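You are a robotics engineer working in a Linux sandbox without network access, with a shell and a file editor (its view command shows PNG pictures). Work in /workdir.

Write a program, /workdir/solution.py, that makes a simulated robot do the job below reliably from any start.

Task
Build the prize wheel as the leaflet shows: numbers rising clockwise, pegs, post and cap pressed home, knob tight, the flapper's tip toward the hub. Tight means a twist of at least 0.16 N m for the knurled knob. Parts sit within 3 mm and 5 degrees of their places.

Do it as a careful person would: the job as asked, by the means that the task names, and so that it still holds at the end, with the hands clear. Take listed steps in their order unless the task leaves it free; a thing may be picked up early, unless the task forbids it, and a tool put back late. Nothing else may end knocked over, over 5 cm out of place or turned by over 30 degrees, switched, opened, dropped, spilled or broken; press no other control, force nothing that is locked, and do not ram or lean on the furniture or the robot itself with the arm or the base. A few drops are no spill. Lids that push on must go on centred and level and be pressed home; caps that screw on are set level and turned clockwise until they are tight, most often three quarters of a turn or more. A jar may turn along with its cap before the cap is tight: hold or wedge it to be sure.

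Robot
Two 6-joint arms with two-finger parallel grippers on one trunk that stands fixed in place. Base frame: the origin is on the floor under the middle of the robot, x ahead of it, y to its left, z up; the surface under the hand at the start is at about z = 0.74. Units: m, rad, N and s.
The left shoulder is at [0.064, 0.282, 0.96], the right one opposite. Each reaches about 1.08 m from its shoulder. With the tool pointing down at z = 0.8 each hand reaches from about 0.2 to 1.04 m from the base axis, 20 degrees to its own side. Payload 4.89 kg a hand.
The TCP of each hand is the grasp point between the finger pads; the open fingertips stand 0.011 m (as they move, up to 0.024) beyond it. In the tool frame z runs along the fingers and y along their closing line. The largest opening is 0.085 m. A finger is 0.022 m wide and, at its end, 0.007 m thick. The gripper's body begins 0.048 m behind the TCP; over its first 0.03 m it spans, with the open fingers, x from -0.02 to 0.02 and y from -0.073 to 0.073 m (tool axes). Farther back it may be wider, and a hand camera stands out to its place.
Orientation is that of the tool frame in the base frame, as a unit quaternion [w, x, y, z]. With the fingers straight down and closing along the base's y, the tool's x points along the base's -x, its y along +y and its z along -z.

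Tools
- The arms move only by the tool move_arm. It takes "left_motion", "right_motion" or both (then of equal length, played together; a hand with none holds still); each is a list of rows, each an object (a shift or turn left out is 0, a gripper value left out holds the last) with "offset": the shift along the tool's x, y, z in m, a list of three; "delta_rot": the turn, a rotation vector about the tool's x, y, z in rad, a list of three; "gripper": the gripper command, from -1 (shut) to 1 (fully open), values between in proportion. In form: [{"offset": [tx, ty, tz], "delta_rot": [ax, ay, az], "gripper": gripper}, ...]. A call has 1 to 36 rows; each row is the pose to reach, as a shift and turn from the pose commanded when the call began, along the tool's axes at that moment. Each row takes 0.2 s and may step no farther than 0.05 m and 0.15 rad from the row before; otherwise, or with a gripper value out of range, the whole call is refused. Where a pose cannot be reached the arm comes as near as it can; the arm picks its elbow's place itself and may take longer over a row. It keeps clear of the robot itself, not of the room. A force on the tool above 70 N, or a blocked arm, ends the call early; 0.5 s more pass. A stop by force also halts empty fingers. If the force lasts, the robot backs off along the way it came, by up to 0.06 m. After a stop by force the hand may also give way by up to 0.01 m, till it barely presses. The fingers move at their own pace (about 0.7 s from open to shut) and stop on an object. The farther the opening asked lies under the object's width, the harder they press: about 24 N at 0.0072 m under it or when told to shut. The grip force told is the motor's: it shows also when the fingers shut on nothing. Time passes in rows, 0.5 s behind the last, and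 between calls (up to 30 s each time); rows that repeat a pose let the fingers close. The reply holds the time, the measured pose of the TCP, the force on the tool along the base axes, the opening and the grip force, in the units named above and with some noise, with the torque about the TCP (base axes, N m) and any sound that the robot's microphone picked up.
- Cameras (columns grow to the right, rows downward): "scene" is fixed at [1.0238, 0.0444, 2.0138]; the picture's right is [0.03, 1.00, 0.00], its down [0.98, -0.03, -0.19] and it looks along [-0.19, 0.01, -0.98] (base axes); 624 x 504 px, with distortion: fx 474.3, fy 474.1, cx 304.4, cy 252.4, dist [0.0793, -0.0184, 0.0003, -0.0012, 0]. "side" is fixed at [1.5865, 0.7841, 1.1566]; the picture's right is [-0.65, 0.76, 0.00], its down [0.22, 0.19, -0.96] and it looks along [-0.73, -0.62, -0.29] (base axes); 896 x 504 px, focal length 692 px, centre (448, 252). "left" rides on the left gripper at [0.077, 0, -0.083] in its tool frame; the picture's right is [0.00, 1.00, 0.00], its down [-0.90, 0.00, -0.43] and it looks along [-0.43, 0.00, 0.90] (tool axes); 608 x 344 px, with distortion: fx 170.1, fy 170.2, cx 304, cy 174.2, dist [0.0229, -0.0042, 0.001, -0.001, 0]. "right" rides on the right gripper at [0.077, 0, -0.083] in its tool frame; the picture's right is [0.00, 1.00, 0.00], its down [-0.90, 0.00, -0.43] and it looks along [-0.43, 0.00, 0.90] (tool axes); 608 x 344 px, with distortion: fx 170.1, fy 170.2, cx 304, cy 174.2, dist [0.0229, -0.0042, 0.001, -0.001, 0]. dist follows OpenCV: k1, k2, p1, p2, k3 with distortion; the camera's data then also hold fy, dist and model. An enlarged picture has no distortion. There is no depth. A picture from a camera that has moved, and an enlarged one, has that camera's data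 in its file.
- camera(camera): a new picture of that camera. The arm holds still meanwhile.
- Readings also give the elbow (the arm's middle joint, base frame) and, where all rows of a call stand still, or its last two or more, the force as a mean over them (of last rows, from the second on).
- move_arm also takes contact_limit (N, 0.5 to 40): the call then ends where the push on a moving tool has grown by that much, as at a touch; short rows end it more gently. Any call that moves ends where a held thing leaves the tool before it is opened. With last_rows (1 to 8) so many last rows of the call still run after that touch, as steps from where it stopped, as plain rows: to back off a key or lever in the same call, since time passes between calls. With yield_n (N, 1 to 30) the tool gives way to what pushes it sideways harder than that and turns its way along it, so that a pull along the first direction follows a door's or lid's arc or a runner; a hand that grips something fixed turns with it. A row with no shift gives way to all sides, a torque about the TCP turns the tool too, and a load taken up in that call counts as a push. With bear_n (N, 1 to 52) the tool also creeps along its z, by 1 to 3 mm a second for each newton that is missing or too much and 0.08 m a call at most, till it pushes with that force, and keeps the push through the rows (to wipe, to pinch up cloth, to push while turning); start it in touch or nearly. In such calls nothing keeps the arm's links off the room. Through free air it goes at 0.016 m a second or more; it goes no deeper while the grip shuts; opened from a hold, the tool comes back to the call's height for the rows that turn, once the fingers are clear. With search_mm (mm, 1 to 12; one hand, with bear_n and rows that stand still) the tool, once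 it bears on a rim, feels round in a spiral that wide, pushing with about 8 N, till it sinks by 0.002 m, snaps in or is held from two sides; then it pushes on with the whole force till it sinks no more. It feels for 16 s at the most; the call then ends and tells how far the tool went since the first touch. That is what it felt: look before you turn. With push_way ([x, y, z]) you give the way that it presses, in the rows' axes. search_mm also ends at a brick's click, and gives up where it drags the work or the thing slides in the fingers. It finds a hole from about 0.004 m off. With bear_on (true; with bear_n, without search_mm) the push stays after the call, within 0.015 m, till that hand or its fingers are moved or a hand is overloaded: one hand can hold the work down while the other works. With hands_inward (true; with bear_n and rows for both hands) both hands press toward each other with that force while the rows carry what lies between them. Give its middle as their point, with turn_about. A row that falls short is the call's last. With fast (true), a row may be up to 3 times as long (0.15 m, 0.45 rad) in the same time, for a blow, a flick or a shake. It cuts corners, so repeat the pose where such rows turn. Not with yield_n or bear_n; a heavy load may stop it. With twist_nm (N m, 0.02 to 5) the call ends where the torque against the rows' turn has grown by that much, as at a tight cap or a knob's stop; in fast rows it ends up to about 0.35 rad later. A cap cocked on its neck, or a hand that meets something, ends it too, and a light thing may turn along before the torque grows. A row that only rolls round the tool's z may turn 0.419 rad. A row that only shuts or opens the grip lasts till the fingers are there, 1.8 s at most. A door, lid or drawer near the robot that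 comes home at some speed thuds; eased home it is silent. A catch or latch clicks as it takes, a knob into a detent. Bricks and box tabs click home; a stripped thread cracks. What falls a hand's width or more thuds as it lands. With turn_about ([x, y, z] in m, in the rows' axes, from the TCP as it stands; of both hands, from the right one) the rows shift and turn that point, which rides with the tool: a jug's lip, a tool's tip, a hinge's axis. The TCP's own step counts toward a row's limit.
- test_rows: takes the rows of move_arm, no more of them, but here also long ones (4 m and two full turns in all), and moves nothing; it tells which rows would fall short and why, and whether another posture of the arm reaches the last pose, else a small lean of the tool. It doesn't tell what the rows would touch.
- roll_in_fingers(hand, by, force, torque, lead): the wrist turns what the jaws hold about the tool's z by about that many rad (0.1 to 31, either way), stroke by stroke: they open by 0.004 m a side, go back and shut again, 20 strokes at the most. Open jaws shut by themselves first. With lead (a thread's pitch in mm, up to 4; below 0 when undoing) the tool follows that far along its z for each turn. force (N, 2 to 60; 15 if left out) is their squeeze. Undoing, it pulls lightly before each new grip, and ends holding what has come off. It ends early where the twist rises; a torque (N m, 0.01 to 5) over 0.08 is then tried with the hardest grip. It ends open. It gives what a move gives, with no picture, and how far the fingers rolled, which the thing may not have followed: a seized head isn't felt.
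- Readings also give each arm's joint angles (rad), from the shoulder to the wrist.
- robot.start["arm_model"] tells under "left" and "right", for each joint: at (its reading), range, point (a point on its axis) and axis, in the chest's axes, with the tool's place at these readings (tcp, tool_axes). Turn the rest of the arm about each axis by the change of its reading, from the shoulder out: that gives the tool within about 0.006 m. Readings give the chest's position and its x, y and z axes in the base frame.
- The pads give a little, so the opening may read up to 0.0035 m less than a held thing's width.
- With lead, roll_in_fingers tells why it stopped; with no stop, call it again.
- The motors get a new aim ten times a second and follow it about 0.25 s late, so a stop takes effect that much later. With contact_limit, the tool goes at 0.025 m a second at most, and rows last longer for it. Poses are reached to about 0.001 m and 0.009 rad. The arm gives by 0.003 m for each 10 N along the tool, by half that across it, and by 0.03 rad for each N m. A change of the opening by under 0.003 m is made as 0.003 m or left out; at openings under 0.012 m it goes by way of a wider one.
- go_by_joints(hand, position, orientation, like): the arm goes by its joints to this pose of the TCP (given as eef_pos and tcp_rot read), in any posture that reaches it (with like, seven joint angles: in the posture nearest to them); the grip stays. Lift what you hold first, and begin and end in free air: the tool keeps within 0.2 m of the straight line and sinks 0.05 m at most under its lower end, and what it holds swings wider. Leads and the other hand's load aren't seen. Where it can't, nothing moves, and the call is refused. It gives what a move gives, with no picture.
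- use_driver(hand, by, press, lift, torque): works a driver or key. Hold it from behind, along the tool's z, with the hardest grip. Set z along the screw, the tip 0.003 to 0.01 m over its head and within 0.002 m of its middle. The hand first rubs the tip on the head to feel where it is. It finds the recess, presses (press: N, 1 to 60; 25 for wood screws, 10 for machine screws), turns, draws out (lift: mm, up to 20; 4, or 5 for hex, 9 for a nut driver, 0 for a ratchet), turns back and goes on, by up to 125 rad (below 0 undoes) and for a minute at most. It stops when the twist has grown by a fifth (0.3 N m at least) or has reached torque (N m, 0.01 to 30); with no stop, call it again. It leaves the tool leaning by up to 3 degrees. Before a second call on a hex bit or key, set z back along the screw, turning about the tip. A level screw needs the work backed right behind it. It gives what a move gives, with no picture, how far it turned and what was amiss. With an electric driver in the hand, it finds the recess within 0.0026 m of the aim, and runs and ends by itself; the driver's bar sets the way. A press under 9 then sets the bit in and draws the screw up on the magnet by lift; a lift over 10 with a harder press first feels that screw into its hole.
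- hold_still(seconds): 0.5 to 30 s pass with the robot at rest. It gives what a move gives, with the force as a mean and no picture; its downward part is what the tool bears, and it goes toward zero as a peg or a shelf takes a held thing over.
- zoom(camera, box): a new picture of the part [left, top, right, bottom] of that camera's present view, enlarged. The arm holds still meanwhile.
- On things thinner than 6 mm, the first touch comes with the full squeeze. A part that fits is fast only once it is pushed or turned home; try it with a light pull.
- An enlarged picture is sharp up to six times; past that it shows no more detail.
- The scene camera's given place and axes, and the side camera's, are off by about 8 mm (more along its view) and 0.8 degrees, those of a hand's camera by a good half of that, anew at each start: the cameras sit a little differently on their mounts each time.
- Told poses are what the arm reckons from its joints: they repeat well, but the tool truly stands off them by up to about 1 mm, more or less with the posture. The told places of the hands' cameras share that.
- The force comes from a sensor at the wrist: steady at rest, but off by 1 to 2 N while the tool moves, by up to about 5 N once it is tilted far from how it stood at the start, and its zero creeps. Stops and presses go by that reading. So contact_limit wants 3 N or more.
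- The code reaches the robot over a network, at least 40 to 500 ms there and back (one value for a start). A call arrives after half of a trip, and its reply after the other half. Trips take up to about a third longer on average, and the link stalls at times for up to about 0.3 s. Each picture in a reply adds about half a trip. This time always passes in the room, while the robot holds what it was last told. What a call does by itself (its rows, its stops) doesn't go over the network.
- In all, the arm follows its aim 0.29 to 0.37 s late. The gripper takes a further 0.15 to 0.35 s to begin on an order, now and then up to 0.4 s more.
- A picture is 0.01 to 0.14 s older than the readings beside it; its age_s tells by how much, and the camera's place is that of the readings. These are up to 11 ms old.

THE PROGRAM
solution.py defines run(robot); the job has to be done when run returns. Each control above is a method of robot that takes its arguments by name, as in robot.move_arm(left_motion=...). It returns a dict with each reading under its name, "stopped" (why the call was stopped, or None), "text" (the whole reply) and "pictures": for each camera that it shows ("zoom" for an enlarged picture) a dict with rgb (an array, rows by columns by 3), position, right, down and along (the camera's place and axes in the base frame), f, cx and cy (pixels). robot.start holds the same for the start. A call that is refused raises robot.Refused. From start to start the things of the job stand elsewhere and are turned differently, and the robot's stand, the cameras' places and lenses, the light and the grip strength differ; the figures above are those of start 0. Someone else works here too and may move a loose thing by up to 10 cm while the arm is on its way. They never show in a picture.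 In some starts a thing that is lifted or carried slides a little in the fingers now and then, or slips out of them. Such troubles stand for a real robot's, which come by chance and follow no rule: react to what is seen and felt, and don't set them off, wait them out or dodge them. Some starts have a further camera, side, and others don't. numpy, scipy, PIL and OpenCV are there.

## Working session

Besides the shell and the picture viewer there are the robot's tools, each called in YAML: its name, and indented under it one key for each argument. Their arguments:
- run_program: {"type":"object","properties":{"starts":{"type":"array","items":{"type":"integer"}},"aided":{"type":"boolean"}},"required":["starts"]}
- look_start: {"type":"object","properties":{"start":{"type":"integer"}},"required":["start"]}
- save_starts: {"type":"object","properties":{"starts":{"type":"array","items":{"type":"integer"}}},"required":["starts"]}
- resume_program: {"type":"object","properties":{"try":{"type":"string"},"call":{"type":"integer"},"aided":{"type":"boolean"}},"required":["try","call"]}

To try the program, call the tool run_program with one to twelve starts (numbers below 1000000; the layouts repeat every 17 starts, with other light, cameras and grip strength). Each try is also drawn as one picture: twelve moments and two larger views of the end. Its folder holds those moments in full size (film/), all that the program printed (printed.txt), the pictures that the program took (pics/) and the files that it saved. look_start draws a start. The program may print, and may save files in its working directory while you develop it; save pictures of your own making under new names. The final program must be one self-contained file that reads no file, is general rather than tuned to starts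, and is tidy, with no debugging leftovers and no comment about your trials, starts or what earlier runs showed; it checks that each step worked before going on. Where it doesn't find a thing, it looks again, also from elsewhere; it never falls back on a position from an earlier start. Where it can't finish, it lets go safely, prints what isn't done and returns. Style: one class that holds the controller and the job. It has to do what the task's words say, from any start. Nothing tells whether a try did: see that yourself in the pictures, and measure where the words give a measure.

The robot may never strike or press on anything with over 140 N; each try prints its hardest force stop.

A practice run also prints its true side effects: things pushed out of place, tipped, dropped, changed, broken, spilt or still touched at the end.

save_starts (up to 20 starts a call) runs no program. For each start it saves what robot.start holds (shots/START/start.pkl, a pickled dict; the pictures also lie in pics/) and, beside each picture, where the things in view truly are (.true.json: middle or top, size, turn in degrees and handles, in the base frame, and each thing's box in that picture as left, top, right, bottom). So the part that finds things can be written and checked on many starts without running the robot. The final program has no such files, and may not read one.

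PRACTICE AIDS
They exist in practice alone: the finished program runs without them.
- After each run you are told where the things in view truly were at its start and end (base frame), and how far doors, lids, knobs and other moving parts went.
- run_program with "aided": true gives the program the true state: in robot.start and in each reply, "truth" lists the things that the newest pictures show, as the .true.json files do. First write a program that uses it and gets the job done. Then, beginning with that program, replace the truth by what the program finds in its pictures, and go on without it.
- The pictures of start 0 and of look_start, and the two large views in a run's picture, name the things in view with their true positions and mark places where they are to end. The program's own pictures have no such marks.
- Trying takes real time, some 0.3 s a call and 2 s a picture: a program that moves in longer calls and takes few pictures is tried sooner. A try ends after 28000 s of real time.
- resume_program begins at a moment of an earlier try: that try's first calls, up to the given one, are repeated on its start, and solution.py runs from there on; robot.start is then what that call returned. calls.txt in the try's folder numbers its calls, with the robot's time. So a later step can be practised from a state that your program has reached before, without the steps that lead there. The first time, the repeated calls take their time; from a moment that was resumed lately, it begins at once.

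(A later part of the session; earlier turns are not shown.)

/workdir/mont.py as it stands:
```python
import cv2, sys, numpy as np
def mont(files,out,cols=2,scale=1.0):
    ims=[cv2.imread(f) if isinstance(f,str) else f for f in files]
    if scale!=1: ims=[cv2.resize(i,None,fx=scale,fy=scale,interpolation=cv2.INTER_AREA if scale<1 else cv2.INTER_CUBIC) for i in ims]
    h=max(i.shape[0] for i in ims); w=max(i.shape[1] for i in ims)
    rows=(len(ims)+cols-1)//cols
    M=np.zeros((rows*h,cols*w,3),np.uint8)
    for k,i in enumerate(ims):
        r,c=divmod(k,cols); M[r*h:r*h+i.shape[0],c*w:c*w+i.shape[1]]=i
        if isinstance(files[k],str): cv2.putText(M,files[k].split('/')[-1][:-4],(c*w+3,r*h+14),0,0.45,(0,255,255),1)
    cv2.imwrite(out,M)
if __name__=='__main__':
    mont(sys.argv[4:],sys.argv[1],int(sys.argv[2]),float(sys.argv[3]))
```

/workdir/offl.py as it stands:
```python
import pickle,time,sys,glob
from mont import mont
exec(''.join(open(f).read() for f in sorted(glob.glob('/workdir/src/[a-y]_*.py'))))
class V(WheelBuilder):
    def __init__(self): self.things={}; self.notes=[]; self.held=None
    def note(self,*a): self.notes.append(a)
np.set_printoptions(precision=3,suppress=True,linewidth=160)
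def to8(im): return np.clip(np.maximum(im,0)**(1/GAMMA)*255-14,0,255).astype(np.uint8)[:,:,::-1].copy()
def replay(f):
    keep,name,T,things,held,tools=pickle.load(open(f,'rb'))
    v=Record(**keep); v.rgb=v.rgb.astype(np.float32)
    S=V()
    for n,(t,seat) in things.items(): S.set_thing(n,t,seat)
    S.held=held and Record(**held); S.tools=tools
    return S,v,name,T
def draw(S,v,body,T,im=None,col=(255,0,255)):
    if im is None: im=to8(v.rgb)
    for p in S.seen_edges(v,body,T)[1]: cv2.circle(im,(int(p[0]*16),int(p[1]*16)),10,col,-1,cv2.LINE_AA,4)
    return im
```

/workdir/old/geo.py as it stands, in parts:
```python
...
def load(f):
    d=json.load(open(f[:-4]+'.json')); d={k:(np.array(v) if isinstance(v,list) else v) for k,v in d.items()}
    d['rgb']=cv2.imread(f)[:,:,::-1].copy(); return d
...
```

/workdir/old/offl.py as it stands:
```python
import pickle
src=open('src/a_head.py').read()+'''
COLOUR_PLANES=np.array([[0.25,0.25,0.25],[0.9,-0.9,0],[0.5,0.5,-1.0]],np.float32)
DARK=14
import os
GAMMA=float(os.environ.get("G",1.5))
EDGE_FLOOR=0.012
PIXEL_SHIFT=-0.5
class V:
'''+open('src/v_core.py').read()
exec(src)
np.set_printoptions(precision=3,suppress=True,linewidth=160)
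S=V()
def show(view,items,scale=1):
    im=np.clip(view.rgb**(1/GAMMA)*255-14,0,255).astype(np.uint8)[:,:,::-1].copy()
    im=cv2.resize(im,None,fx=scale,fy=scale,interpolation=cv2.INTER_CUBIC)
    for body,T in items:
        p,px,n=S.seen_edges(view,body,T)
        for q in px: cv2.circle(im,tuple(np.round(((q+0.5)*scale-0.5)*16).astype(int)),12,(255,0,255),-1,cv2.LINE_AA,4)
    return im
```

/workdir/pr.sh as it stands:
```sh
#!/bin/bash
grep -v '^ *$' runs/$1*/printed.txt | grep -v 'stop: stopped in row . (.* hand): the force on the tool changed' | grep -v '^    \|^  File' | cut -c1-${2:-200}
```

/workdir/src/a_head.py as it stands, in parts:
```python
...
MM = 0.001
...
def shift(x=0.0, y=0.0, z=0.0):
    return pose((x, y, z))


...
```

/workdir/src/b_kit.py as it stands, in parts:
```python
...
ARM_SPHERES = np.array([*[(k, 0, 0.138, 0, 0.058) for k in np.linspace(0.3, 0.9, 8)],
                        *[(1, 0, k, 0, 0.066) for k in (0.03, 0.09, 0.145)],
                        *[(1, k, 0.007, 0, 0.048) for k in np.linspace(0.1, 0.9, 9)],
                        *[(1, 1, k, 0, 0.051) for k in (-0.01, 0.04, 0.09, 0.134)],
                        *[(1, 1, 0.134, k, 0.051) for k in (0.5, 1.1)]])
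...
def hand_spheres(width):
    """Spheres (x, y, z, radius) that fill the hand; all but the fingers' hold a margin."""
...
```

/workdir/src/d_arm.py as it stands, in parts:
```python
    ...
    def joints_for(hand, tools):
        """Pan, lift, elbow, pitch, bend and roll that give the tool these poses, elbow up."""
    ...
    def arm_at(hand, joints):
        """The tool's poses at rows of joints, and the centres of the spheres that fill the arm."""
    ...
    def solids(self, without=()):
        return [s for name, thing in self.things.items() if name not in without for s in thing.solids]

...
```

run_program:
  starts: [1]

```text
start 1: the program ran to its end; ended at 762 s after 334 calls; force stops 0; side effects: none; picture: runs/017_start1/film.png
truly, at the start (base frame, m): thrust bearing middle [0.416, -0.331, 0.745], turned -111.0 degrees; wooden wheel middle [0.553, 0.374, 0.752], turned 71.0 degrees; red segment middle [0.54, -0.505, 0.746], turned -9.0 degrees; yellow segment middle [0.701, -0.556, 0.746], turned 90.0 degrees; green segment middle [0.725, -0.283, 0.746], turned 172.0 degrees; white segment middle [0.532, -0.267, 0.746], turned -104.0 degrees; blue segment middle [0.767, -0.437, 0.746], turned -172.0 degrees; orange segment middle [0.385, -0.014, 0.746], turned 103.0 degrees; hub cover middle [0.866, 0.307, 0.748], turned 25.0 degrees; red flapper middle [0.746, -0.157, 0.745], turned -77.0 degrees; brass peg middle [0.805, -0.071, 0.745], turned -124.0 degrees; brass peg middle [0.691, 0.109, 0.745], turned 161.0 degrees; brass peg middle [0.537, 0.127, 0.745], turned -147.0 degrees; brass peg middle [0.635, -0.22, 0.745], turned -87.0 degrees; brass peg middle [0.469, -0.14, 0.745], turned 80.0 degrees; brass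 peg middle [0.817, -0.291, 0.745], turned 50.0 degrees
truly, at the end (base frame, m): thrust bearing middle [0.61, -0.011, 0.767], turned -95.0 degrees; wooden wheel middle [0.61, -0.011, 0.784], turned 28.0 degrees; red segment middle [0.54, -0.505, 0.746], turned -9.0 degrees; yellow segment middle [0.701, -0.556, 0.746], turned 90.0 degrees; green segment middle [0.725, -0.283, 0.746], turned 172.0 degrees; white segment middle [0.532, -0.267, 0.746], turned -104.0 degrees; blue segment middle [0.767, -0.437, 0.746], turned -172.0 degrees; orange segment middle [0.385, -0.014, 0.746], turned 103.0 degrees; hub cover middle [0.611, -0.011, 0.804], turned -5.0 degrees; red flapper middle [0.61, -0.138, 0.801], turned -90.0 degrees; brass peg middle [0.805, -0.071, 0.745], turned -124.0 degrees; brass peg middle [0.691, 0.109, 0.745], turned 161.0 degrees; brass peg middle [0.537, 0.127, 0.745], turned -147.0 degrees; brass peg middle [0.553, -0.104, 0.796], turned 130.0 degrees; brass peg middle [0.558, 0.085, 0.792], turned -58.0 degrees; brass peg middle [0.283, 0.214, 0.745], turned 148.0 degrees
al 1083
[329 754s] locate wheel 0.997 (610.6 -9.6 31.3 h-61.6 t0.0) v076
[330 754s] inspect cap 0.9821 (610.5 -151.3 67.2 h75.2 t1.7) v077 [  0.11   0.5    0.28   2.04 -30.36  -0.  ]
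   stop: stopped in row 2 (right hand): the force on the tool changed by as much as was asked; the commanded pose now l
[331 758s] touched cap [-0.46 -0.52 -1.87  1.58  1.22  3.91] [0.2 0.  0.7] snap
[333 760s] locate wheel 0.9911 (610.7 -9.9 31.2 h-61.6 t0.0) v078
[334 760s] inspect cap 1 (610.0 -152.4 66.6 h75.2 t0.0) v079 [-0.78  0.9  -0.39 -0.41  0.24  0.  ]
== checkpoint 334 real 1100
real 1100 s, 334 calls
```

```bash
cd /workdir; ./pr.sh 017 520 | grep -v "calibrate\|checkpoint"
```

```text
[22 40s] adjust left 0.9055 [ 1.16 -2.09  6.   -0.6  -0.51  1.45] [609.83 -10.42 740.  ]
[33 69s] adjust right 0.9331 [ 2.02 -0.12 -2.86  8.14  1.54 -2.06] [609.96 -10.23 740.  ]
[33 69s] adjust scene 0.892 [ 2.72 -5.31 -3.64 -4.85  3.13 14.86] [609.96 -10.23 740.  ]
[33 69s] plan bearing left tilt 0 w48 cost 0.2 turn 0 
[36 85s] locate bearing 0.8301 (416.0 -331.2 -0.3 h0.0 t0.0) v001
[38 89s] at grasp [ 0.07 -0.06  0.17 -6.2   1.27  1.71] [0.1 0.3 0.4]
[39 92s] grip 0.0472 0.048 [0.2 0.2 0.5]
[42 97s] locate base 0.9616 (609.8 -10.1 -0.0 h-89.7 t0.0) v002
[44 100s] load bearing 0.8814 (609.6 -10.2 92.4 h15.1 t0.3) v003 [-0.19  0.18 -0.19 -0.15  0.32  0.01]
[45 105s] down bearing 0.08432 [-0.2  0.2  2. ] [ 0.29  0.28  0.08 -1.08  8.03 -1.07]
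[48 108s] locate base 0.9 (609.8 -10.3 -0.0 h-89.8 t0.0) v004
[49 108s] inspect bearing 0.7611 (609.5 -9.7 21.6 h15.0 t0.0) v005 [-0.08  0.67 -0.39  0.    0.    0.  ]
[49 108s] plan wheel left tilt 0 w38 cost 0.0 turn 0 
[51 114s] locate wheel 0.9524 (553.2 374.0 -0.2 h-19.2 t0.0) v006
[53 118s] at grasp [ 0.31  0.12  0.1  -0.26  1.98 -1.19] [-0.3 -0.2  0.2]
[54 121s] grip 0.0382 0.038 [-0.8  0.4 -0.4]
[58 129s] load wheel 0.9477 (609.9 -9.8 92.5 h-64.2 t0.2) v007 [ 0.2   0.2  -0.04  1.3   1.    0.01]
[59 133s] down wheel -0.4572 [ 0.3 -0.5  2.4] [-0.14  0.18 -0.46 -4.1  -3.77  3.24]
[62 137s] locate wheel 0.9765 (609.5 -10.4 31.8 h-64.0 t0.0) v008
[62 137s] plan peg 1 right tilt 25 w10 cost 0.2 turn 0 
[65 146s] locate peg 1 0.7767 (634.2 -202.0 4.8 h-87.5 t90.0) v009
[67 151s] at grasp [-0.45 -0.55 -0.17  2.82  1.31  2.51] [-0.1  0.2  0.7]
[68 153s] grip 0.0101 0.01 [-0.1  0.1  0.7]
[72 162s] locate wheel 0.8916 (610.5 -9.2 31.9 h-63.8 t0.0) v010
[74 165s] load peg 1 0.9287 (550.1 -99.7 52.1 h26.1 t2.1) v011 [ 0.11  0.2   0.08  0.07 -1.18 -1.61]
[75 168s] down peg 1 3.34 [0.1 0.3 1.3] [ 0.21  0.39  3.14  3.34 -8.19  5.17]
   stop: stopped in row 2 (right hand): the arm was blocked (forearm on something outside); the commanded pose is now t
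[76 170s] stuck peg 1 14.4 [ 0.4  0.1 -0.8] 
[79 174s] locate wheel 0.8569 (610.4 -9.4 32.0 h-63.7 t0.0) v012
[80 174s] inspect peg 1 0.4375 (550.3 -100.0 41.8 h26.6 t1.1) v013 [ 0.78  0.05  7.85  1.71 18.35 -0.  ]
trouble: the peg 1 isn't in its seat
[93 183s] plan peg 1 right tilt 25 w10 cost 0.2 turn 0 
[95 197s] locate peg 1 0.8252 (466.3 -157.8 4.8 h80.2 t90.0) v014
[95 197s] locate peg 3 0.9091 (482.2 -153.8 5.0 h22.2 t90.0) v015
[97 201s] at grasp [ 0.31  0.47 -0.06  7.12  1.32 -2.67] [1.  0.2 0.5]
[98 203s] grip 0.0101 0.01 [1.1 0.1 0.5]
[101 210s] locate wheel 0.8886 (610.6 -9.1 32.0 h-63.6 t0.0) v016
[103 213s] load peg 1 0.8208 (550.7 -99.7 51.8 h26.1 t2.2) v017 [-0.11  0.48  0.42 -0.89 -0.78  6.13]
   stop: stopped in row 2 (right hand): the arm was blocked (forearm on something outside); the commanded pose is now t
[104 216s] down peg 1 4.708 [-0.3 -1.   0.4] [-0.12  0.87  4.46  5.69 -9.   -0.87]
   stop: stopped in row 2 (right hand): the arm was blocked (forearm on something outside); the commanded pose is now t
[105 218s] stuck peg 1 17.07 [ 0.6  0.3 -0.8] 
[108 222s] locate wheel 0.8635 (610.4 -8.6 32.0 h-63.0 t0.0) v018
[109 222s] inspect peg 1 0.3816 (551.3 -99.7 34.0 h26.7 t0.8) v019 [ 0.67  0.44  0.07 -3.6  13.64  0.  ]
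trouble: the peg 1 isn't in its seat
[121 229s] plan peg 2 left tilt 35 w10 cost 0.3 turn 0 
[124 248s] locate peg 2 0.9701 (534.1 -112.5 4.9 h173.6 t90.0) v020
[124 248s] locate peg 3 1 (478.7 -158.8 5.0 h-1.9 t90.0) v021
[126 253s] at grasp [ 0.11 -0.16  0.   -1.84  0.42 -1.78] [0.1 0.  0.2]
[127 255s] grip 0.0097 0.01 [0.1 0.3 0.4]
[131 264s] locate wheel 0.811 (609.3 -10.2 31.9 h-63.3 t0.0) v022
[133 268s] load peg 2 0.8979 (559.7 88.6 50.4 h-18.6 t1.7) v023 [ 0.88  0.   -0.3  -0.54  3.38  3.39]
[134 270s] down peg 2 2.996 [ 0.1 -0.7  0.1] [-0.07 -0.39  2.96  2.81 -2.72 -2.54]
[135 272s] stuck peg 2 -1.094 [-0.2  0.1 10.7] 
[140 278s] locate wheel 0.8897 (609.4 -10.6 31.7 h-63.6 t0.0) v024
[141 278s] inspect peg 2 0.8926 (561.5 86.4 36.5 h-18.9 t1.8) v025 [ 1.11 -0.73  2.75  5.85 30.64  0.  ]
[141 278s] plan peg 1 right tilt 0 w10 cost 2.5 turn 0 [0.27 0.2 ]
[144 288s] locate peg 1 0.8728 (805.3 -304.2 4.9 h50.3 t90.0) v026
[144 288s] locate segment 3 0.9804 (724.5 -282.0 -0.0 h82.1 t0.0) v027
[146 293s] at grasp [-0.51 -0.07  0.1  -1.81 -0.85 -3.31] [-0.5 -0.1 -0.2]
[147 295s] grip 0.0097 0.01 [-0.6 -0.1  0.1]
[150 305s] laid peg 1 -0.4254
[152 308s] plan peg 1 right tilt 35 w10 cost 0.1 turn 0 
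[154 311s] locate peg 1 0.947 (273.3 198.8 4.9 h59.9 t90.0) v028
[156 315s] at grasp [-0.17  0.19 -0.09 -1.54 -3.24 -4.06] [ 0.4 -0.3  0.8]
[157 317s] grip 0.0097 0.01 [ 0.5 -0.1  0.6]
trouble: the right hand has no free way
[161 325s] laid peg 1 -0.5994
[175 336s] plan peg 1 right tilt 25 w10 cost 0.1 turn 0 
[177 349s] locate peg 1 0.9697 (479.4 -158.7 4.8 h-1.8 t90.0) v029
[179 353s] at grasp [ 0.74 -0.03  0.64  1.31 -0.75  0.7 ] [ 0.1 -0.2 -0.2]
[180 355s] grip 0.0101 0.01 [ 0.2 -0.1 -0.2]
[183 362s] locate wheel 0.9057 (611.0 -9.2 31.9 h-63.2 t0.0) v030
[185 365s] load peg 1 0.8153 (551.6 -100.3 51.8 h26.7 t2.0) v031 [ 0.22  0.03  0.26  0.19  1.05 -1.98]
   stop: stopped in row 2 (right hand): the arm was blocked; the commanded pose is now the measured one
[186 368s] down peg 1 3.451 [-1.1  0.5  1.1] [  0.01   0.2    3.21   2.42 -10.27   1.05]
   stop: stopped in row 2 (right hand): the arm was blocked (forearm on something outside); the commanded pose is now t
[187 370s] stuck peg 1 4.589 [-0.6  0.1  1.1] 
[190 373s] locate wheel 0.8548 (610.8 -8.7 32.1 h-61.6 t0.0) v032
[191 373s] inspect peg 1 0.8476 (553.5 -101.8 40.2 h28.3 t0.3) v033 [ 0.11  0.    6.04 -1.51 -4.45 -0.  ]
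[193 378s] locate wheel 0.9432 (610.5 -9.0 31.9 h-61.6 t0.0) v034
[194 378s] inspect peg 1 0.9091 (553.9 -101.7 37.0 h28.3 t1.4) v035 [ 0.86  0.1   3.08  0.19 23.88 -0.  ]
[195 382s] touched peg 1 [ 0.05  0.2   2.    4.37 -0.96 -0.8 ] [-0.3 -0.6  0.7] 
[196 385s] push 20 None [-1.1 -1.7 18.4] []
[196 385s] pressed peg 1 [ 1.45 -0.1  -0.4   5.83 -6.78 -0.8 ] 
[197 388s] push 34 None [-4.  -6.7 34.5] []
[197 388s] pressed peg 1 [  2.35  -0.2   -1.     0.5  -10.18  -0.8 ] 
[202 394s] locate wheel 0.9715 (610.9 -9.4 31.7 h-61.2 t0.0) v036
[203 394s] inspect peg 1 0.9355 (554.8 -102.8 33.9 h28.7 t1.3) v037 [  0.62  -0.1    0.16   2.79 -22.71  -0.  ]
[205 398s] locate wheel 0.9873 (610.4 -10.0 31.7 h-61.3 t0.0) v038
[206 398s] inspect peg 2 1 (558.7 86.4 35.1 h-16.6 t1.3) v039 [  0.76   0.72   1.4  -17.78  14.52  -0.  ]
[207 402s] touched peg 2 [ 0.61 -0.17  0.26 -0.38 -4.46 -0.97] [1.  0.5 1.8] 
[208 405s] push 20 None [-1.2  0.1 19.3] ['heard: snap']
[208 405s] pressed peg 2 [ 1.41  0.93 -4.84  3.34 -2.98 -0.97] snap
[213 411s] locate wheel 0.9703 (610.4 -10.6 31.9 h-61.6 t0.0) v040
[214 411s] inspect peg 2 1 (559.0 85.9 33.0 h-16.9 t0.3) v041 [ 0.62  0.45 -0.91  3.26 -4.36 -0.  ]
[214 411s] plan cover left tilt 0 w40 cost 0.0 turn 0 
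[217 422s] locate cover 0.9716 (866.1 307.4 0.1 h0.0 t0.0) v042
[219 426s] at grasp [-0.67  0.44 -0.32  6.   -4.    2.  ] [-0.1  0.1  0.3]
[220 428s] grip 0.0396 0.0396 [-0.2  0.5  1.3]
[223 434s] locate wheel 0.9991 (610.2 -10.5 31.6 h-61.6 t0.0) v043
[225 436s] load cover 0.9526 (611.0 -10.7 92.5 h-30.0 t0.3) v044 [ 0.02 -0.14 -0.1   0.38 -1.62  0.01]
[226 440s] down cover 0.7237 [-0.4 -0.2  1. ] [-0.03 -0.12  0.72  4.27 -1.21  5.2 ]
[229 444s] locate wheel 1 (610.1 -10.8 31.5 h-61.6 t0.0) v045
[230 444s] inspect cover 0.9624 (610.2 -10.7 56.2 h-29.5 t0.0) v046 [0.04 0.23 0.24 0.   0.   0.  ]
[230 444s] plan knob right tilt 0 w33 cost 0.0 turn 0 
[233 453s] locate knob 0.988 (364.6 -187.3 -0.1 h0.0 t0.0) v047
[235 458s] at grasp [ 0.01  0.24  0.03 -1.98 -0.26 -1.19] [0.4 0.6 0.1]
[236 459s] grip 0.032 0.0326 [-0.1  0.2 -0.2]
[239 464s] locate wheel 0.9919 (610.4 -10.5 31.5 h-61.6 t0.0) v048
[241 467s] load knob 1 (609.3 -10.5 92.6 h15.0 t0.8) v049 [ 0.59  0.08 -0.65  0.16 -8.63  0.03]
[242 470s] down knob 9.594 [0.6 0.7 2.1] [-0.4   0.06  9.59 11.91  3.11 -4.41]
[243 472s] push 4 None [-2.4  0.6  4.1] []
[243 472s] knob at 9.591
[244 540s] rolled 0.005791 [0.9 0.4 1.6] ['time: 540.1', 'left_mean force: [0.1, 0.07, 0.19]', 'left_ft_torque: [-0.04, 0.01, 0.01]', 'right_mean force: [0.96, -0.69, 0.56]', 'right_ft_torque: [0.1, 0.16, 0.02]', 'hardest press of base, trunk or arm so far: 78 N', 'stops so far: 5', 'fingers rolled: 18.5', 'strokes: 7']
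[245 608s] rolled 0.003389 [1.2 0.9 1.5] ['time: 607.5', 'left_mean force: [0.21, 0.03, 0.16]', 'left_ft_torque: [-0.04, 0.02, 0.02]', 'right_mean force: [0.96, -0.02, 0.27]', 'right_ft_torque: [0.03, 0.18, 0.0]', 'hardest press of base, trunk or arm so far: 78 N', 'stops so far: 5', 'fingers rolled: 15.708', 'strokes: 6']
[248 611s] locate wheel 1 (610.2 -10.7 31.6 h-61.7 t0.0) v050
[249 611s] inspect knob 0.9518 (609.4 -10.9 72.7 h15.0 t0.0) v051 [-0.82  0.02  0.76  0.    0.    0.  ]
[249 611s] plan post left tilt 0 w16 cost 0.0 turn 0 
[253 624s] locate post 0.8334 (775.1 -65.4 15.0 h89.5 t0.0) v052
[253 624s] locate rack 0.5479 (772.4 47.6 -0.0 h91.6 t0.0) v053
[255 630s] at grasp [-0.07  0.3   0.49  0.35 -6.31 -6.33] [-0.1 -0.1  0.7]
[256 632s] grip 0.0158 0.016 [0.2 0.  0.9]
[259 636s] locate wheel 0.9946 (610.0 -10.5 31.4 h-61.4 t0.0) v054
[261 639s] load post 0.9406 (609.6 -152.1 43.4 h75.4 t1.6) v055 [  0.57   0.    -1.42  -1.3  -27.64  -0.08]
[262 642s] down post 11.94 [-0.1  0.  -0.8] [ -0.55   0.57  11.96  -6.6  -14.41  -1.35]
[265 645s] locate wheel 0.9954 (610.4 -10.3 31.3 h-61.4 t0.0) v056
[267 648s] load post 0.9013 (611.1 -151.6 41.4 h75.4 t0.4) v057 [-0.23  0.03  0.15 -0.77  3.87 -0.04]
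[268 651s] down post 1.606 [-0.8  1.2  1.8] [-0.59 -0.17  1.6   5.39  3.67 -1.32]
[269 652s] stuck post 1.304 [-1.4  1.6  8.5] 
[274 659s] locate wheel 0.9976 (610.4 -10.5 31.4 h-61.3 t0.0) v058
[275 659s] inspect post 0.9085 (609.6 -152.3 21.3 h75.4 t1.4) v059 [ -0.1    1.21  -0.63  21.15 -10.67   0.  ]
[277 662s] locate wheel 0.9982 (610.4 -10.5 31.3 h-61.4 t0.0) v060
[278 662s] inspect post 0.9164 (609.7 -152.4 21.1 h75.4 t0.9) v061 [-0.13  1.09 -0.83 14.47 -6.28 -0.  ]
[279 666s] touched post [ 0.1  -0.26  0.83  1.09 -2.61  2.54] [-0.6 -0.6  1.5] 
[280 669s] push 20 None [-1.9  1.4 19. ] ['heard: snap']
[280 669s] pressed post [ 0.2  -0.96 -0.67 -3.79 -9.25  2.54] snap
[285 675s] locate wheel 0.9976 (610.5 -10.6 31.2 h-61.4 t0.0) v062
[286 675s] inspect post 0.856 (609.8 -152.5 20.8 h75.4 t0.2) v063 [-0.17  1.07 -1.19  3.78  0.04 -0.  ]
[286 675s] plan flapper right tilt 0 w21 cost 0.1 turn 0 
[289 686s] locate flapper 0.9098 (749.6 -171.7 -0.1 h102.6 t0.0) v064
[291 690s] at grasp [ 0.05 -0.01 -0.06 -5.   -6.24  0.67] [-0.1 -0.2  0.2]
[292 692s] grip 0.0209 0.0212 [-0.1 -0.1  0.3]
[295 696s] locate wheel 0.9502 (610.8 -9.8 31.2 h-61.5 t0.0) v065
[297 699s] load flapper 0.9189 (612.2 -146.8 78.2 h90.4 t5.8) v066 [  -4.74   -0.32    4.99    0.16 -100.49    1.94]
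[298 702s] down flapper 12.37 [-1.1  0.6  1.7] [ 0.21 -0.47 12.35  9.08  3.33 -5.27]
[301 705s] locate wheel 0.9313 (610.5 -9.6 31.2 h-61.6 t0.0) v067
[303 708s] load flapper 0.9049 (611.1 -151.9 82.9 h90.1 t0.6) v068 [-0.04  0.15 -0.16 -0.05  2.61 -1.57]
[304 710s] down flapper 12.5 [0.  0.3 1.4] [-0.7   0.23 12.51 -3.44  5.08 -0.99]
   stop: stopped in row 8 (right hand): it sank and bears again, or is held from two sides; the commanded pose is now t
[305 716s] push 8 stopped in row 8 (right hand): it sank and bears again, or is held from two sides; the commanded pose is now the measured one [ 0.  -0.2  0.5] ['the right tool went since the first touch: [-0.0001, 0.0024, -0.0177]']
[306 718s] searched flapper -4.38 [-0.4 -0.1 -0.4]
[309 721s] locate wheel 0.9731 (610.7 -10.1 31.2 h-63.7 t0.0) v069
[310 721s] inspect flapper 0.7705 (610.0 -152.2 56.8 h89.0 t0.0) v070 [ -0.08   1.02  -0.16   0.     0.   -20.95]
[310 721s] plan cap right tilt 0 w18 cost 0.0 turn 0 
[312 727s] locate cap 0.8214 (636.6 -296.2 -0.4 h0.0 t0.0) v071
[314 731s] at grasp [-0.83 -0.31 -0.27  0.   -2.   -2.  ] [ 0.4 -0.1 -0.3]
[315 733s] grip 0.018 0.018 [ 0.3 -0.2 -0.5]
[318 738s] locate wheel 0.9885 (610.6 -9.5 31.2 h-62.8 t0.0) v072
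[320 741s] load cap 1 (612.2 -150.3 80.5 h75.1 t4.6) v073 [-2.05 -0.1   2.9   0.18 76.48  0.  ]
[321 744s] down cap 0.5269 [ 0.3  1.6 -0.6] [-0.21  1.43  0.52  1.56  1.3  -0.66]
[322 746s] stuck cap -0.5731 [-1.8  2.9  1.1] 
[326 751s] locate wheel 0.987 (610.6 -9.6 31.3 h-61.9 t0.0) v074
[327 751s] inspect cap 0.9107 (610.6 -151.5 67.2 h75.2 t1.3) v075 [  0.03   0.41   0.23   2.84 -22.9   -0.  ]
[329 754s] locate wheel 0.997 (610.6 -9.6 31.3 h-61.6 t0.0) v076
[330 754s] inspect cap 0.9821 (610.5 -151.3 67.2 h75.2 t1.7) v077 [  0.11   0.5    0.28   2.04 -30.36  -0.  ]
[331 758s] touched cap [-0.46 -0.52 -1.87  1.58  1.22  3.91] [0.2 0.  0.7] snap
[333 760s] locate wheel 0.9911 (610.7 -9.9 31.2 h-61.6 t0.0) v078
[334 760s] inspect cap 1 (610.0 -152.4 66.6 h75.2 t0.0) v079 [-0.78  0.9  -0.39 -0.41  0.24  0.  ]
real 1100 s, 334 calls
```

View /workdir/runs/017_start1/film.png

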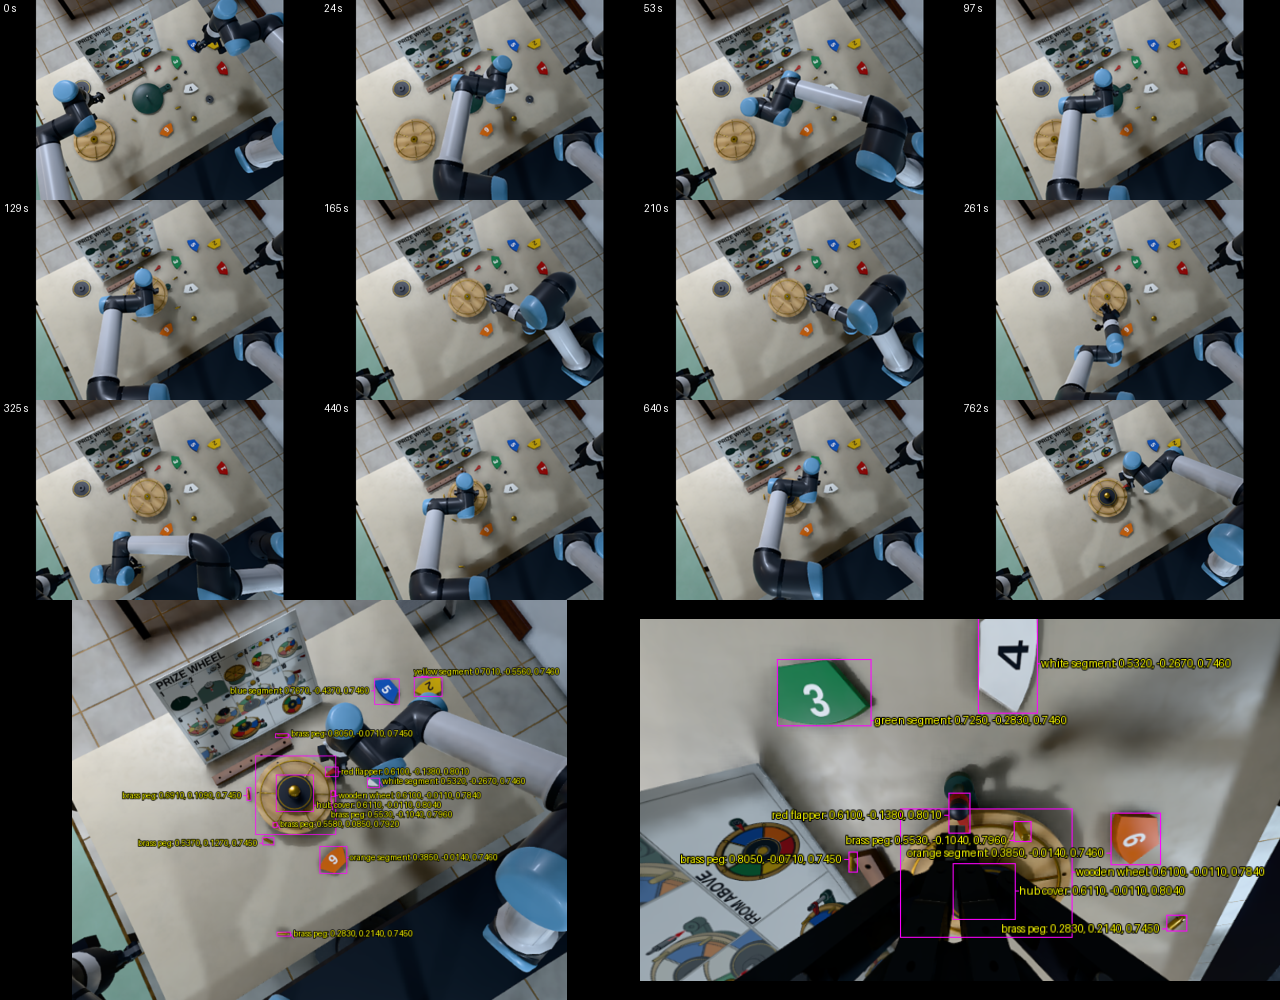

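```bash
cd /workdir; cat > view/d1.py <<'E'
import sys; sys.path.insert(0,'/workdir')
from offl import *
for f in ['v011','v017','v031','v023']:
    S,v,name,T=replay(glob.glob(f'runs/017_start1/{f}*.pkl')[0])
    hand=S.held.hand; tool=S.tools[hand]
    goal=shift(z=0.777-T[2,3])@tool
    sp=hand_spheres(S.held.width+2*MM)
    room=S.room(hand,goal[None],sp,S.solids([name]),0.1)[0]
    J=S.joints_for(hand,goal)
    print(f,J, goal[:3,3],goal[:3,2],goal[:3,0])
    if f=='v011':
        C=S.arm_at(hand,J[None])[1][0]
        print(np.c_[C,ARM_SPHERES[:,4],room[len(sp):]][8:])
        print(S.things['leaflet'].T)
E
python3 view/d1.py; cat runs/017_start1/calls.txt | sed -n 74,78p | cut -c1-300
```

```text
v011 [ 0.26   0.98   2.36  -1.154  1.386 -0.061] [ 0.53  -0.11   0.808] [ 0.821  0.409 -0.398] [-0.365 -0.159 -0.917]
[[ 0.393 -0.3    1.197  0.066  0.1  ]
 [ 0.378 -0.242  1.197  0.066  0.1  ]
 [ 0.364 -0.189  1.197  0.066  0.1  ]
 [ 0.392 -0.325  1.158  0.048  0.1  ]
 [ 0.384 -0.327  1.12   0.048  0.1  ]
 [ 0.377 -0.329  1.081  0.048  0.1  ]
 [ 0.369 -0.331  1.043  0.048  0.1  ]
 [ 0.362 -0.332  1.005  0.048  0.1  ]
 [ 0.355 -0.334  0.966  0.048  0.1  ]
 [ 0.347 -0.336  0.928  0.048  0.1  ]
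 [ 0.34  -0.338  0.889  0.048  0.1  ]
 [ 0.332 -0.34   0.851  0.048  0.1  ]
 [ 0.329 -0.359  0.812  0.051  0.1  ]
 [ 0.316 -0.311  0.812  0.051  0.068]
 [ 0.303 -0.262  0.812  0.051  0.048]
 [ 0.292 -0.22   0.812  0.051  0.033]
 [ 0.312 -0.214  0.858  0.051  0.061]
 [ 0.335 -0.208  0.913  0.051  0.1  ]]
[[-0.5   -0.006 -0.866  0.843]
 [ 0.003 -1.     0.005 -0.03 ]
 [-0.866  0.     0.5    0.74 ]
 [ 0.     0.     0.     1.   ]]
v017 [ 0.253  0.99   2.357 -1.164  1.374 -0.065] [ 0.53  -0.111  0.807] [ 0.823  0.415 -0.388] [-0.355 -0.158 -0.922]
v031 [ 0.243  0.986  2.362 -1.158  1.354 -0.067] [ 0.531 -0.112  0.808] [ 0.817  0.424 -0.392] [-0.36  -0.157 -0.92 ]
v023 [ 0.373  0.807  2.334 -0.984  1.6    0.047] [0.539 0.096 0.811] [ 0.786 -0.276 -0.553] [-0.531  0.157 -0.833]
74 165.4 s zoom
75 167.8 s move_arm
76 170.1 s move_arm
77 171.8 s move_arm
78 173.6 s move_arm
```

```bash
cd /workdir; ls runs/017_start1/film; python3 - <<'E'
import cv2,glob
f=sorted(glob.glob('runs/017_start1/film/*'))
ims=[cv2.resize(cv2.imread(f[k])[130:440,200:624],None,fx=1.5,fy=1.5,interpolation=cv2.INTER_CUBIC) for k in (5,8)]
cv2.imwrite('view/m.png',cv2.hconcat(ims))
E
python3 - <<'E'
import pickle
s=pickle.load(open('/workdir/shots/1/start.pkl','rb'))
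print(s.keys()); 
for j in s['arm_model']['right']['joints'] if 'joints' in s['arm_model']['right'] else [s['arm_model']['right']]: print(j)
print(s['chest position'],s['chest axes'])
E
grep -n "blocked" runs/017_start1/printed.txt | cut -c1-300
```

```text
00_0s.png
01_24s.png
02_53s.png
03_97s.png
04_129s.png
05_165s.png
06_210s.png
07_261s.png
08_325s.png
09_440s.png
10_640s.png
11_762s.png
dict_keys(['stopped', 'text', 'time', 'left_eef_pos', 'left_tcp_rot', 'left_force', 'left_ft_torque', 'left_width', 'left_finger_force', 'left_joint angles', 'left_elbow', 'right_eef_pos', 'right_tcp_rot', 'right_force', 'right_ft_torque', 'right_width', 'right_finger_force', 'right_joint angles', 'right_elbow', 'chest position', 'chest axes', 'pictures', 'arm_model'])
{'at': [-0.15656, 0.21241, 0.0, 1.67342, 1.88653, 1.57272, -0.15673], 'range': [[-2.96706, 2.96706], [-1.65806, 1.95477], [0.0, 0.0], [0.03491, 2.86234], [-1.15192, 4.76475], [-2.96706, 2.96706], [-3.05433, 3.05433]], 'point': [[0.06, -0.42, 0.0], [0.0815, -0.2837, 0.0], [0.0815, -0.2837, 0.0], [0.1496, -0.4271, 0.4154], [0.5178, -0.4852, 0.294], [0.5376, -0.3598, 0.294], [0.6364, -0.3756, 0.1941]], 'axis': [[0.0, 0.0, 1.0], [0.156, 0.9878, 0.0], [0.0, 0.0, 0.0], [0.156, 0.9878, 0.0], [-0.156, -0.9878, 0.0], [-0.9878, 0.156, -0.0006], [0.0003, -0.0021, -1.0]], 'slides': [False, False, False, False, False, False, False], 'tcp': [0.6364, -0.3758, 0.052], 'tool_axes': [[-1.0, -0.0001, -0.0003], [-0.0001, 1.0, -0.0021], [0.0003, -0.0021, -1.0]]}
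[-0.0001, 0.0001, 0.9602] [[1.0, -0.0004, 0.0], [0.0004, 1.0, 0.0], [0.0, 0.0, 1.0]]
41:   stop: stopped in row 2 (right hand): the arm was blocked (forearm on something outside); the commanded pose is now t
54:   stop: stopped in row 2 (right hand): the arm was blocked (forearm on something outside); the commanded pose is now t
56:   stop: stopped in row 2 (right hand): the arm was blocked (forearm on something outside); the commanded pose is now t
97:   stop: stopped in row 2 (right hand): the arm was blocked; the commanded pose is now the measured one
99:   stop: stopped in row 2 (right hand): the arm was blocked (forearm on something outside); the commanded pose is now t
```

View /workdir/view/m.png

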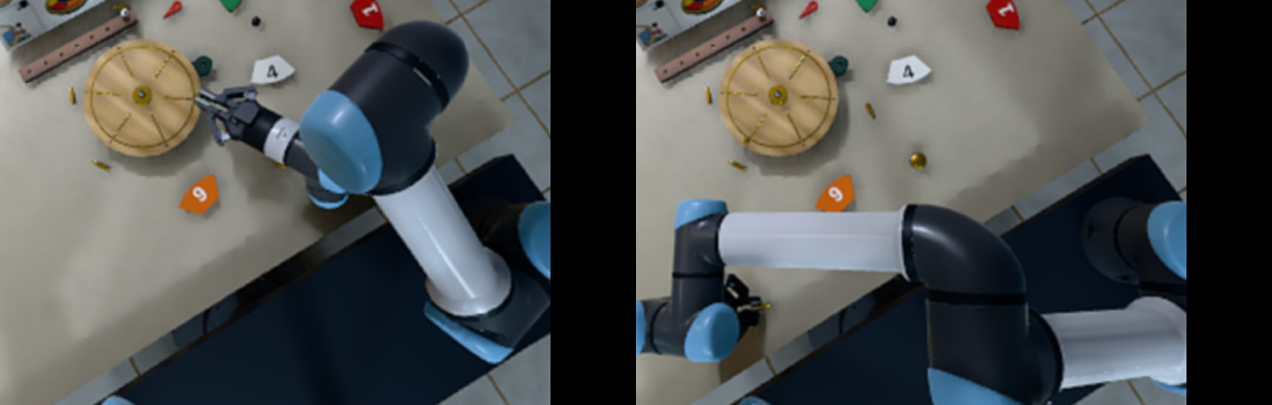

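```bash
cd /workdir; ./pr.sh 017 60 | grep -A1 checkpoint | grep -v '^--' | paste - - | cut -c1-90; for d in runs/*; do echo "$d $(stat -c %y $d/printed.txt | cut -c12-19) $(tail -1 $d/calls.txt | cut -c1-30)"; done
```

```text
== checkpoint 33 real 88	[33 69s] plan bearing left tilt 0 w48 cost 0.2 turn 0 
== checkpoint 49 real 132	[49 108s] plan wheel left tilt 0 w38 cost 0.0 turn 0 
== checkpoint 62 real 166	[62 137s] plan peg 1 right tilt 25 w10 cost 0.2 turn 0 
== checkpoint 93 real 235	[93 183s] plan peg 1 right tilt 25 w10 cost 0.2 turn 0 
== checkpoint 121 real 302	[121 229s] plan peg 2 left tilt 35 w10 cost 0.3 turn 0 
== checkpoint 141 real 358	[141 278s] plan peg 1 right tilt 0 w10 cost 2.5 turn 0 [0.27
== checkpoint 152 real 388	[152 308s] plan peg 1 right tilt 35 w10 cost 0.1 turn 0 
== checkpoint 175 real 430	[175 336s] plan peg 1 right tilt 25 w10 cost 0.1 turn 0 
== checkpoint 191 real 477	[193 378s] locate wheel 0.9432 (610.5 -9.0 31.9 h-61.6 t0.0)
== checkpoint 203 real 512	[205 398s] locate wheel 0.9873 (610.4 -10.0 31.7 h-61.3 t0.0
== checkpoint 214 real 543	[214 411s] plan cover left tilt 0 w40 cost 0.0 turn 0 
== checkpoint 230 real 588	[230 444s] plan knob right tilt 0 w33 cost 0.0 turn 0 
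== checkpoint 249 real 852	[249 611s] plan post left tilt 0 w16 cost 0.0 turn 0 
== checkpoint 275 real 913	[277 662s] locate wheel 0.9982 (610.4 -10.5 31.3 h-61.4 t0.0
== checkpoint 286 real 951	[286 675s] plan flapper right tilt 0 w21 cost 0.1 turn 0 
== checkpoint 310 real 1029	[310 721s] plan cap right tilt 0 w18 cost 0.0 turn 0 
== checkpoint 327 real 1083	[329 754s] locate wheel 0.997 (610.6 -9.6 31.3 h-61.6 t0.0) 
== checkpoint 334 real 1100	real 1100 s, 334 calls
runs/002_start0 18:50:26 13 2.0 s zoom
runs/003_start0 18:54:53 32 30.9 s camera
runs/004_start0 19:02:50 270 295.3 s zoom
runs/005_start0 19:11:36 126 177.2 s zoom
runs/006_start0 19:20:55 36 30.9 s move_arm
runs/006_start1 19:21:15 14 15.8 s zoom
runs/006_start10 19:20:29 14 9.3 s zoom
runs/006_start11 19:19:45 14 7.8 s zoom
runs/006_start2 19:21:13 14 15.1 s zoom
runs/006_start3 19:21:13 14 12.2 s zoom
runs/006_start4 19:20:32 14 9.6 s zoom
runs/006_start5 19:19:46 14 10.8 s zoom
runs/006_start6 19:21:09 14 12.7 s zoom
runs/006_start7 19:19:47 14 13.0 s zoom
runs/006_start8 19:20:28 14 9.6 s zoom
runs/006_start9 19:19:46 14 9.7 s zoom
runs/007_start12 19:23:33 14 11.8 s zoom
runs/007_start13 19:24:07 14 15.4 s zoom
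runs/007_start14 19:23:31 14 9.4 s zoom
runs/007_start15 19:23:32 14 8.6 s zoom
runs/007_start16 19:23:30 14 8.6 s zoom
runs/008_start0 19:58:56 15 16.0 s zoom
runs/009_start0 20:02:42 71 126.4 s zoom
runs/010_start0 20:10:49 157 283.8 s move_arm
runs/011_start0 20:18:29 209 354.3 s move_arm
runs/012_start0 20:20:38 162 278.0 s move_arm
runs/013_start0 20:27:16 235 355.3 s move_arm
runs/014_start0 20:38:26 351 495.5 s zoom
runs/015_start0 20:52:24 449 682.7 s zoom
runs/016_start0 21:05:49 430 649.2 s move_arm
runs/017_start1 21:27:37 334 761.7 s zoom
```

```bash
cd /workdir; R=runs/017_start1; python3 mont.py view/m.png 2 1 $R/v066*.jpg $R/v073*.jpg $R/v055*.jpg $R/v049*.jpg $R/v070*.jpg $R/v079*.jpg
```

```text
(no output)
```

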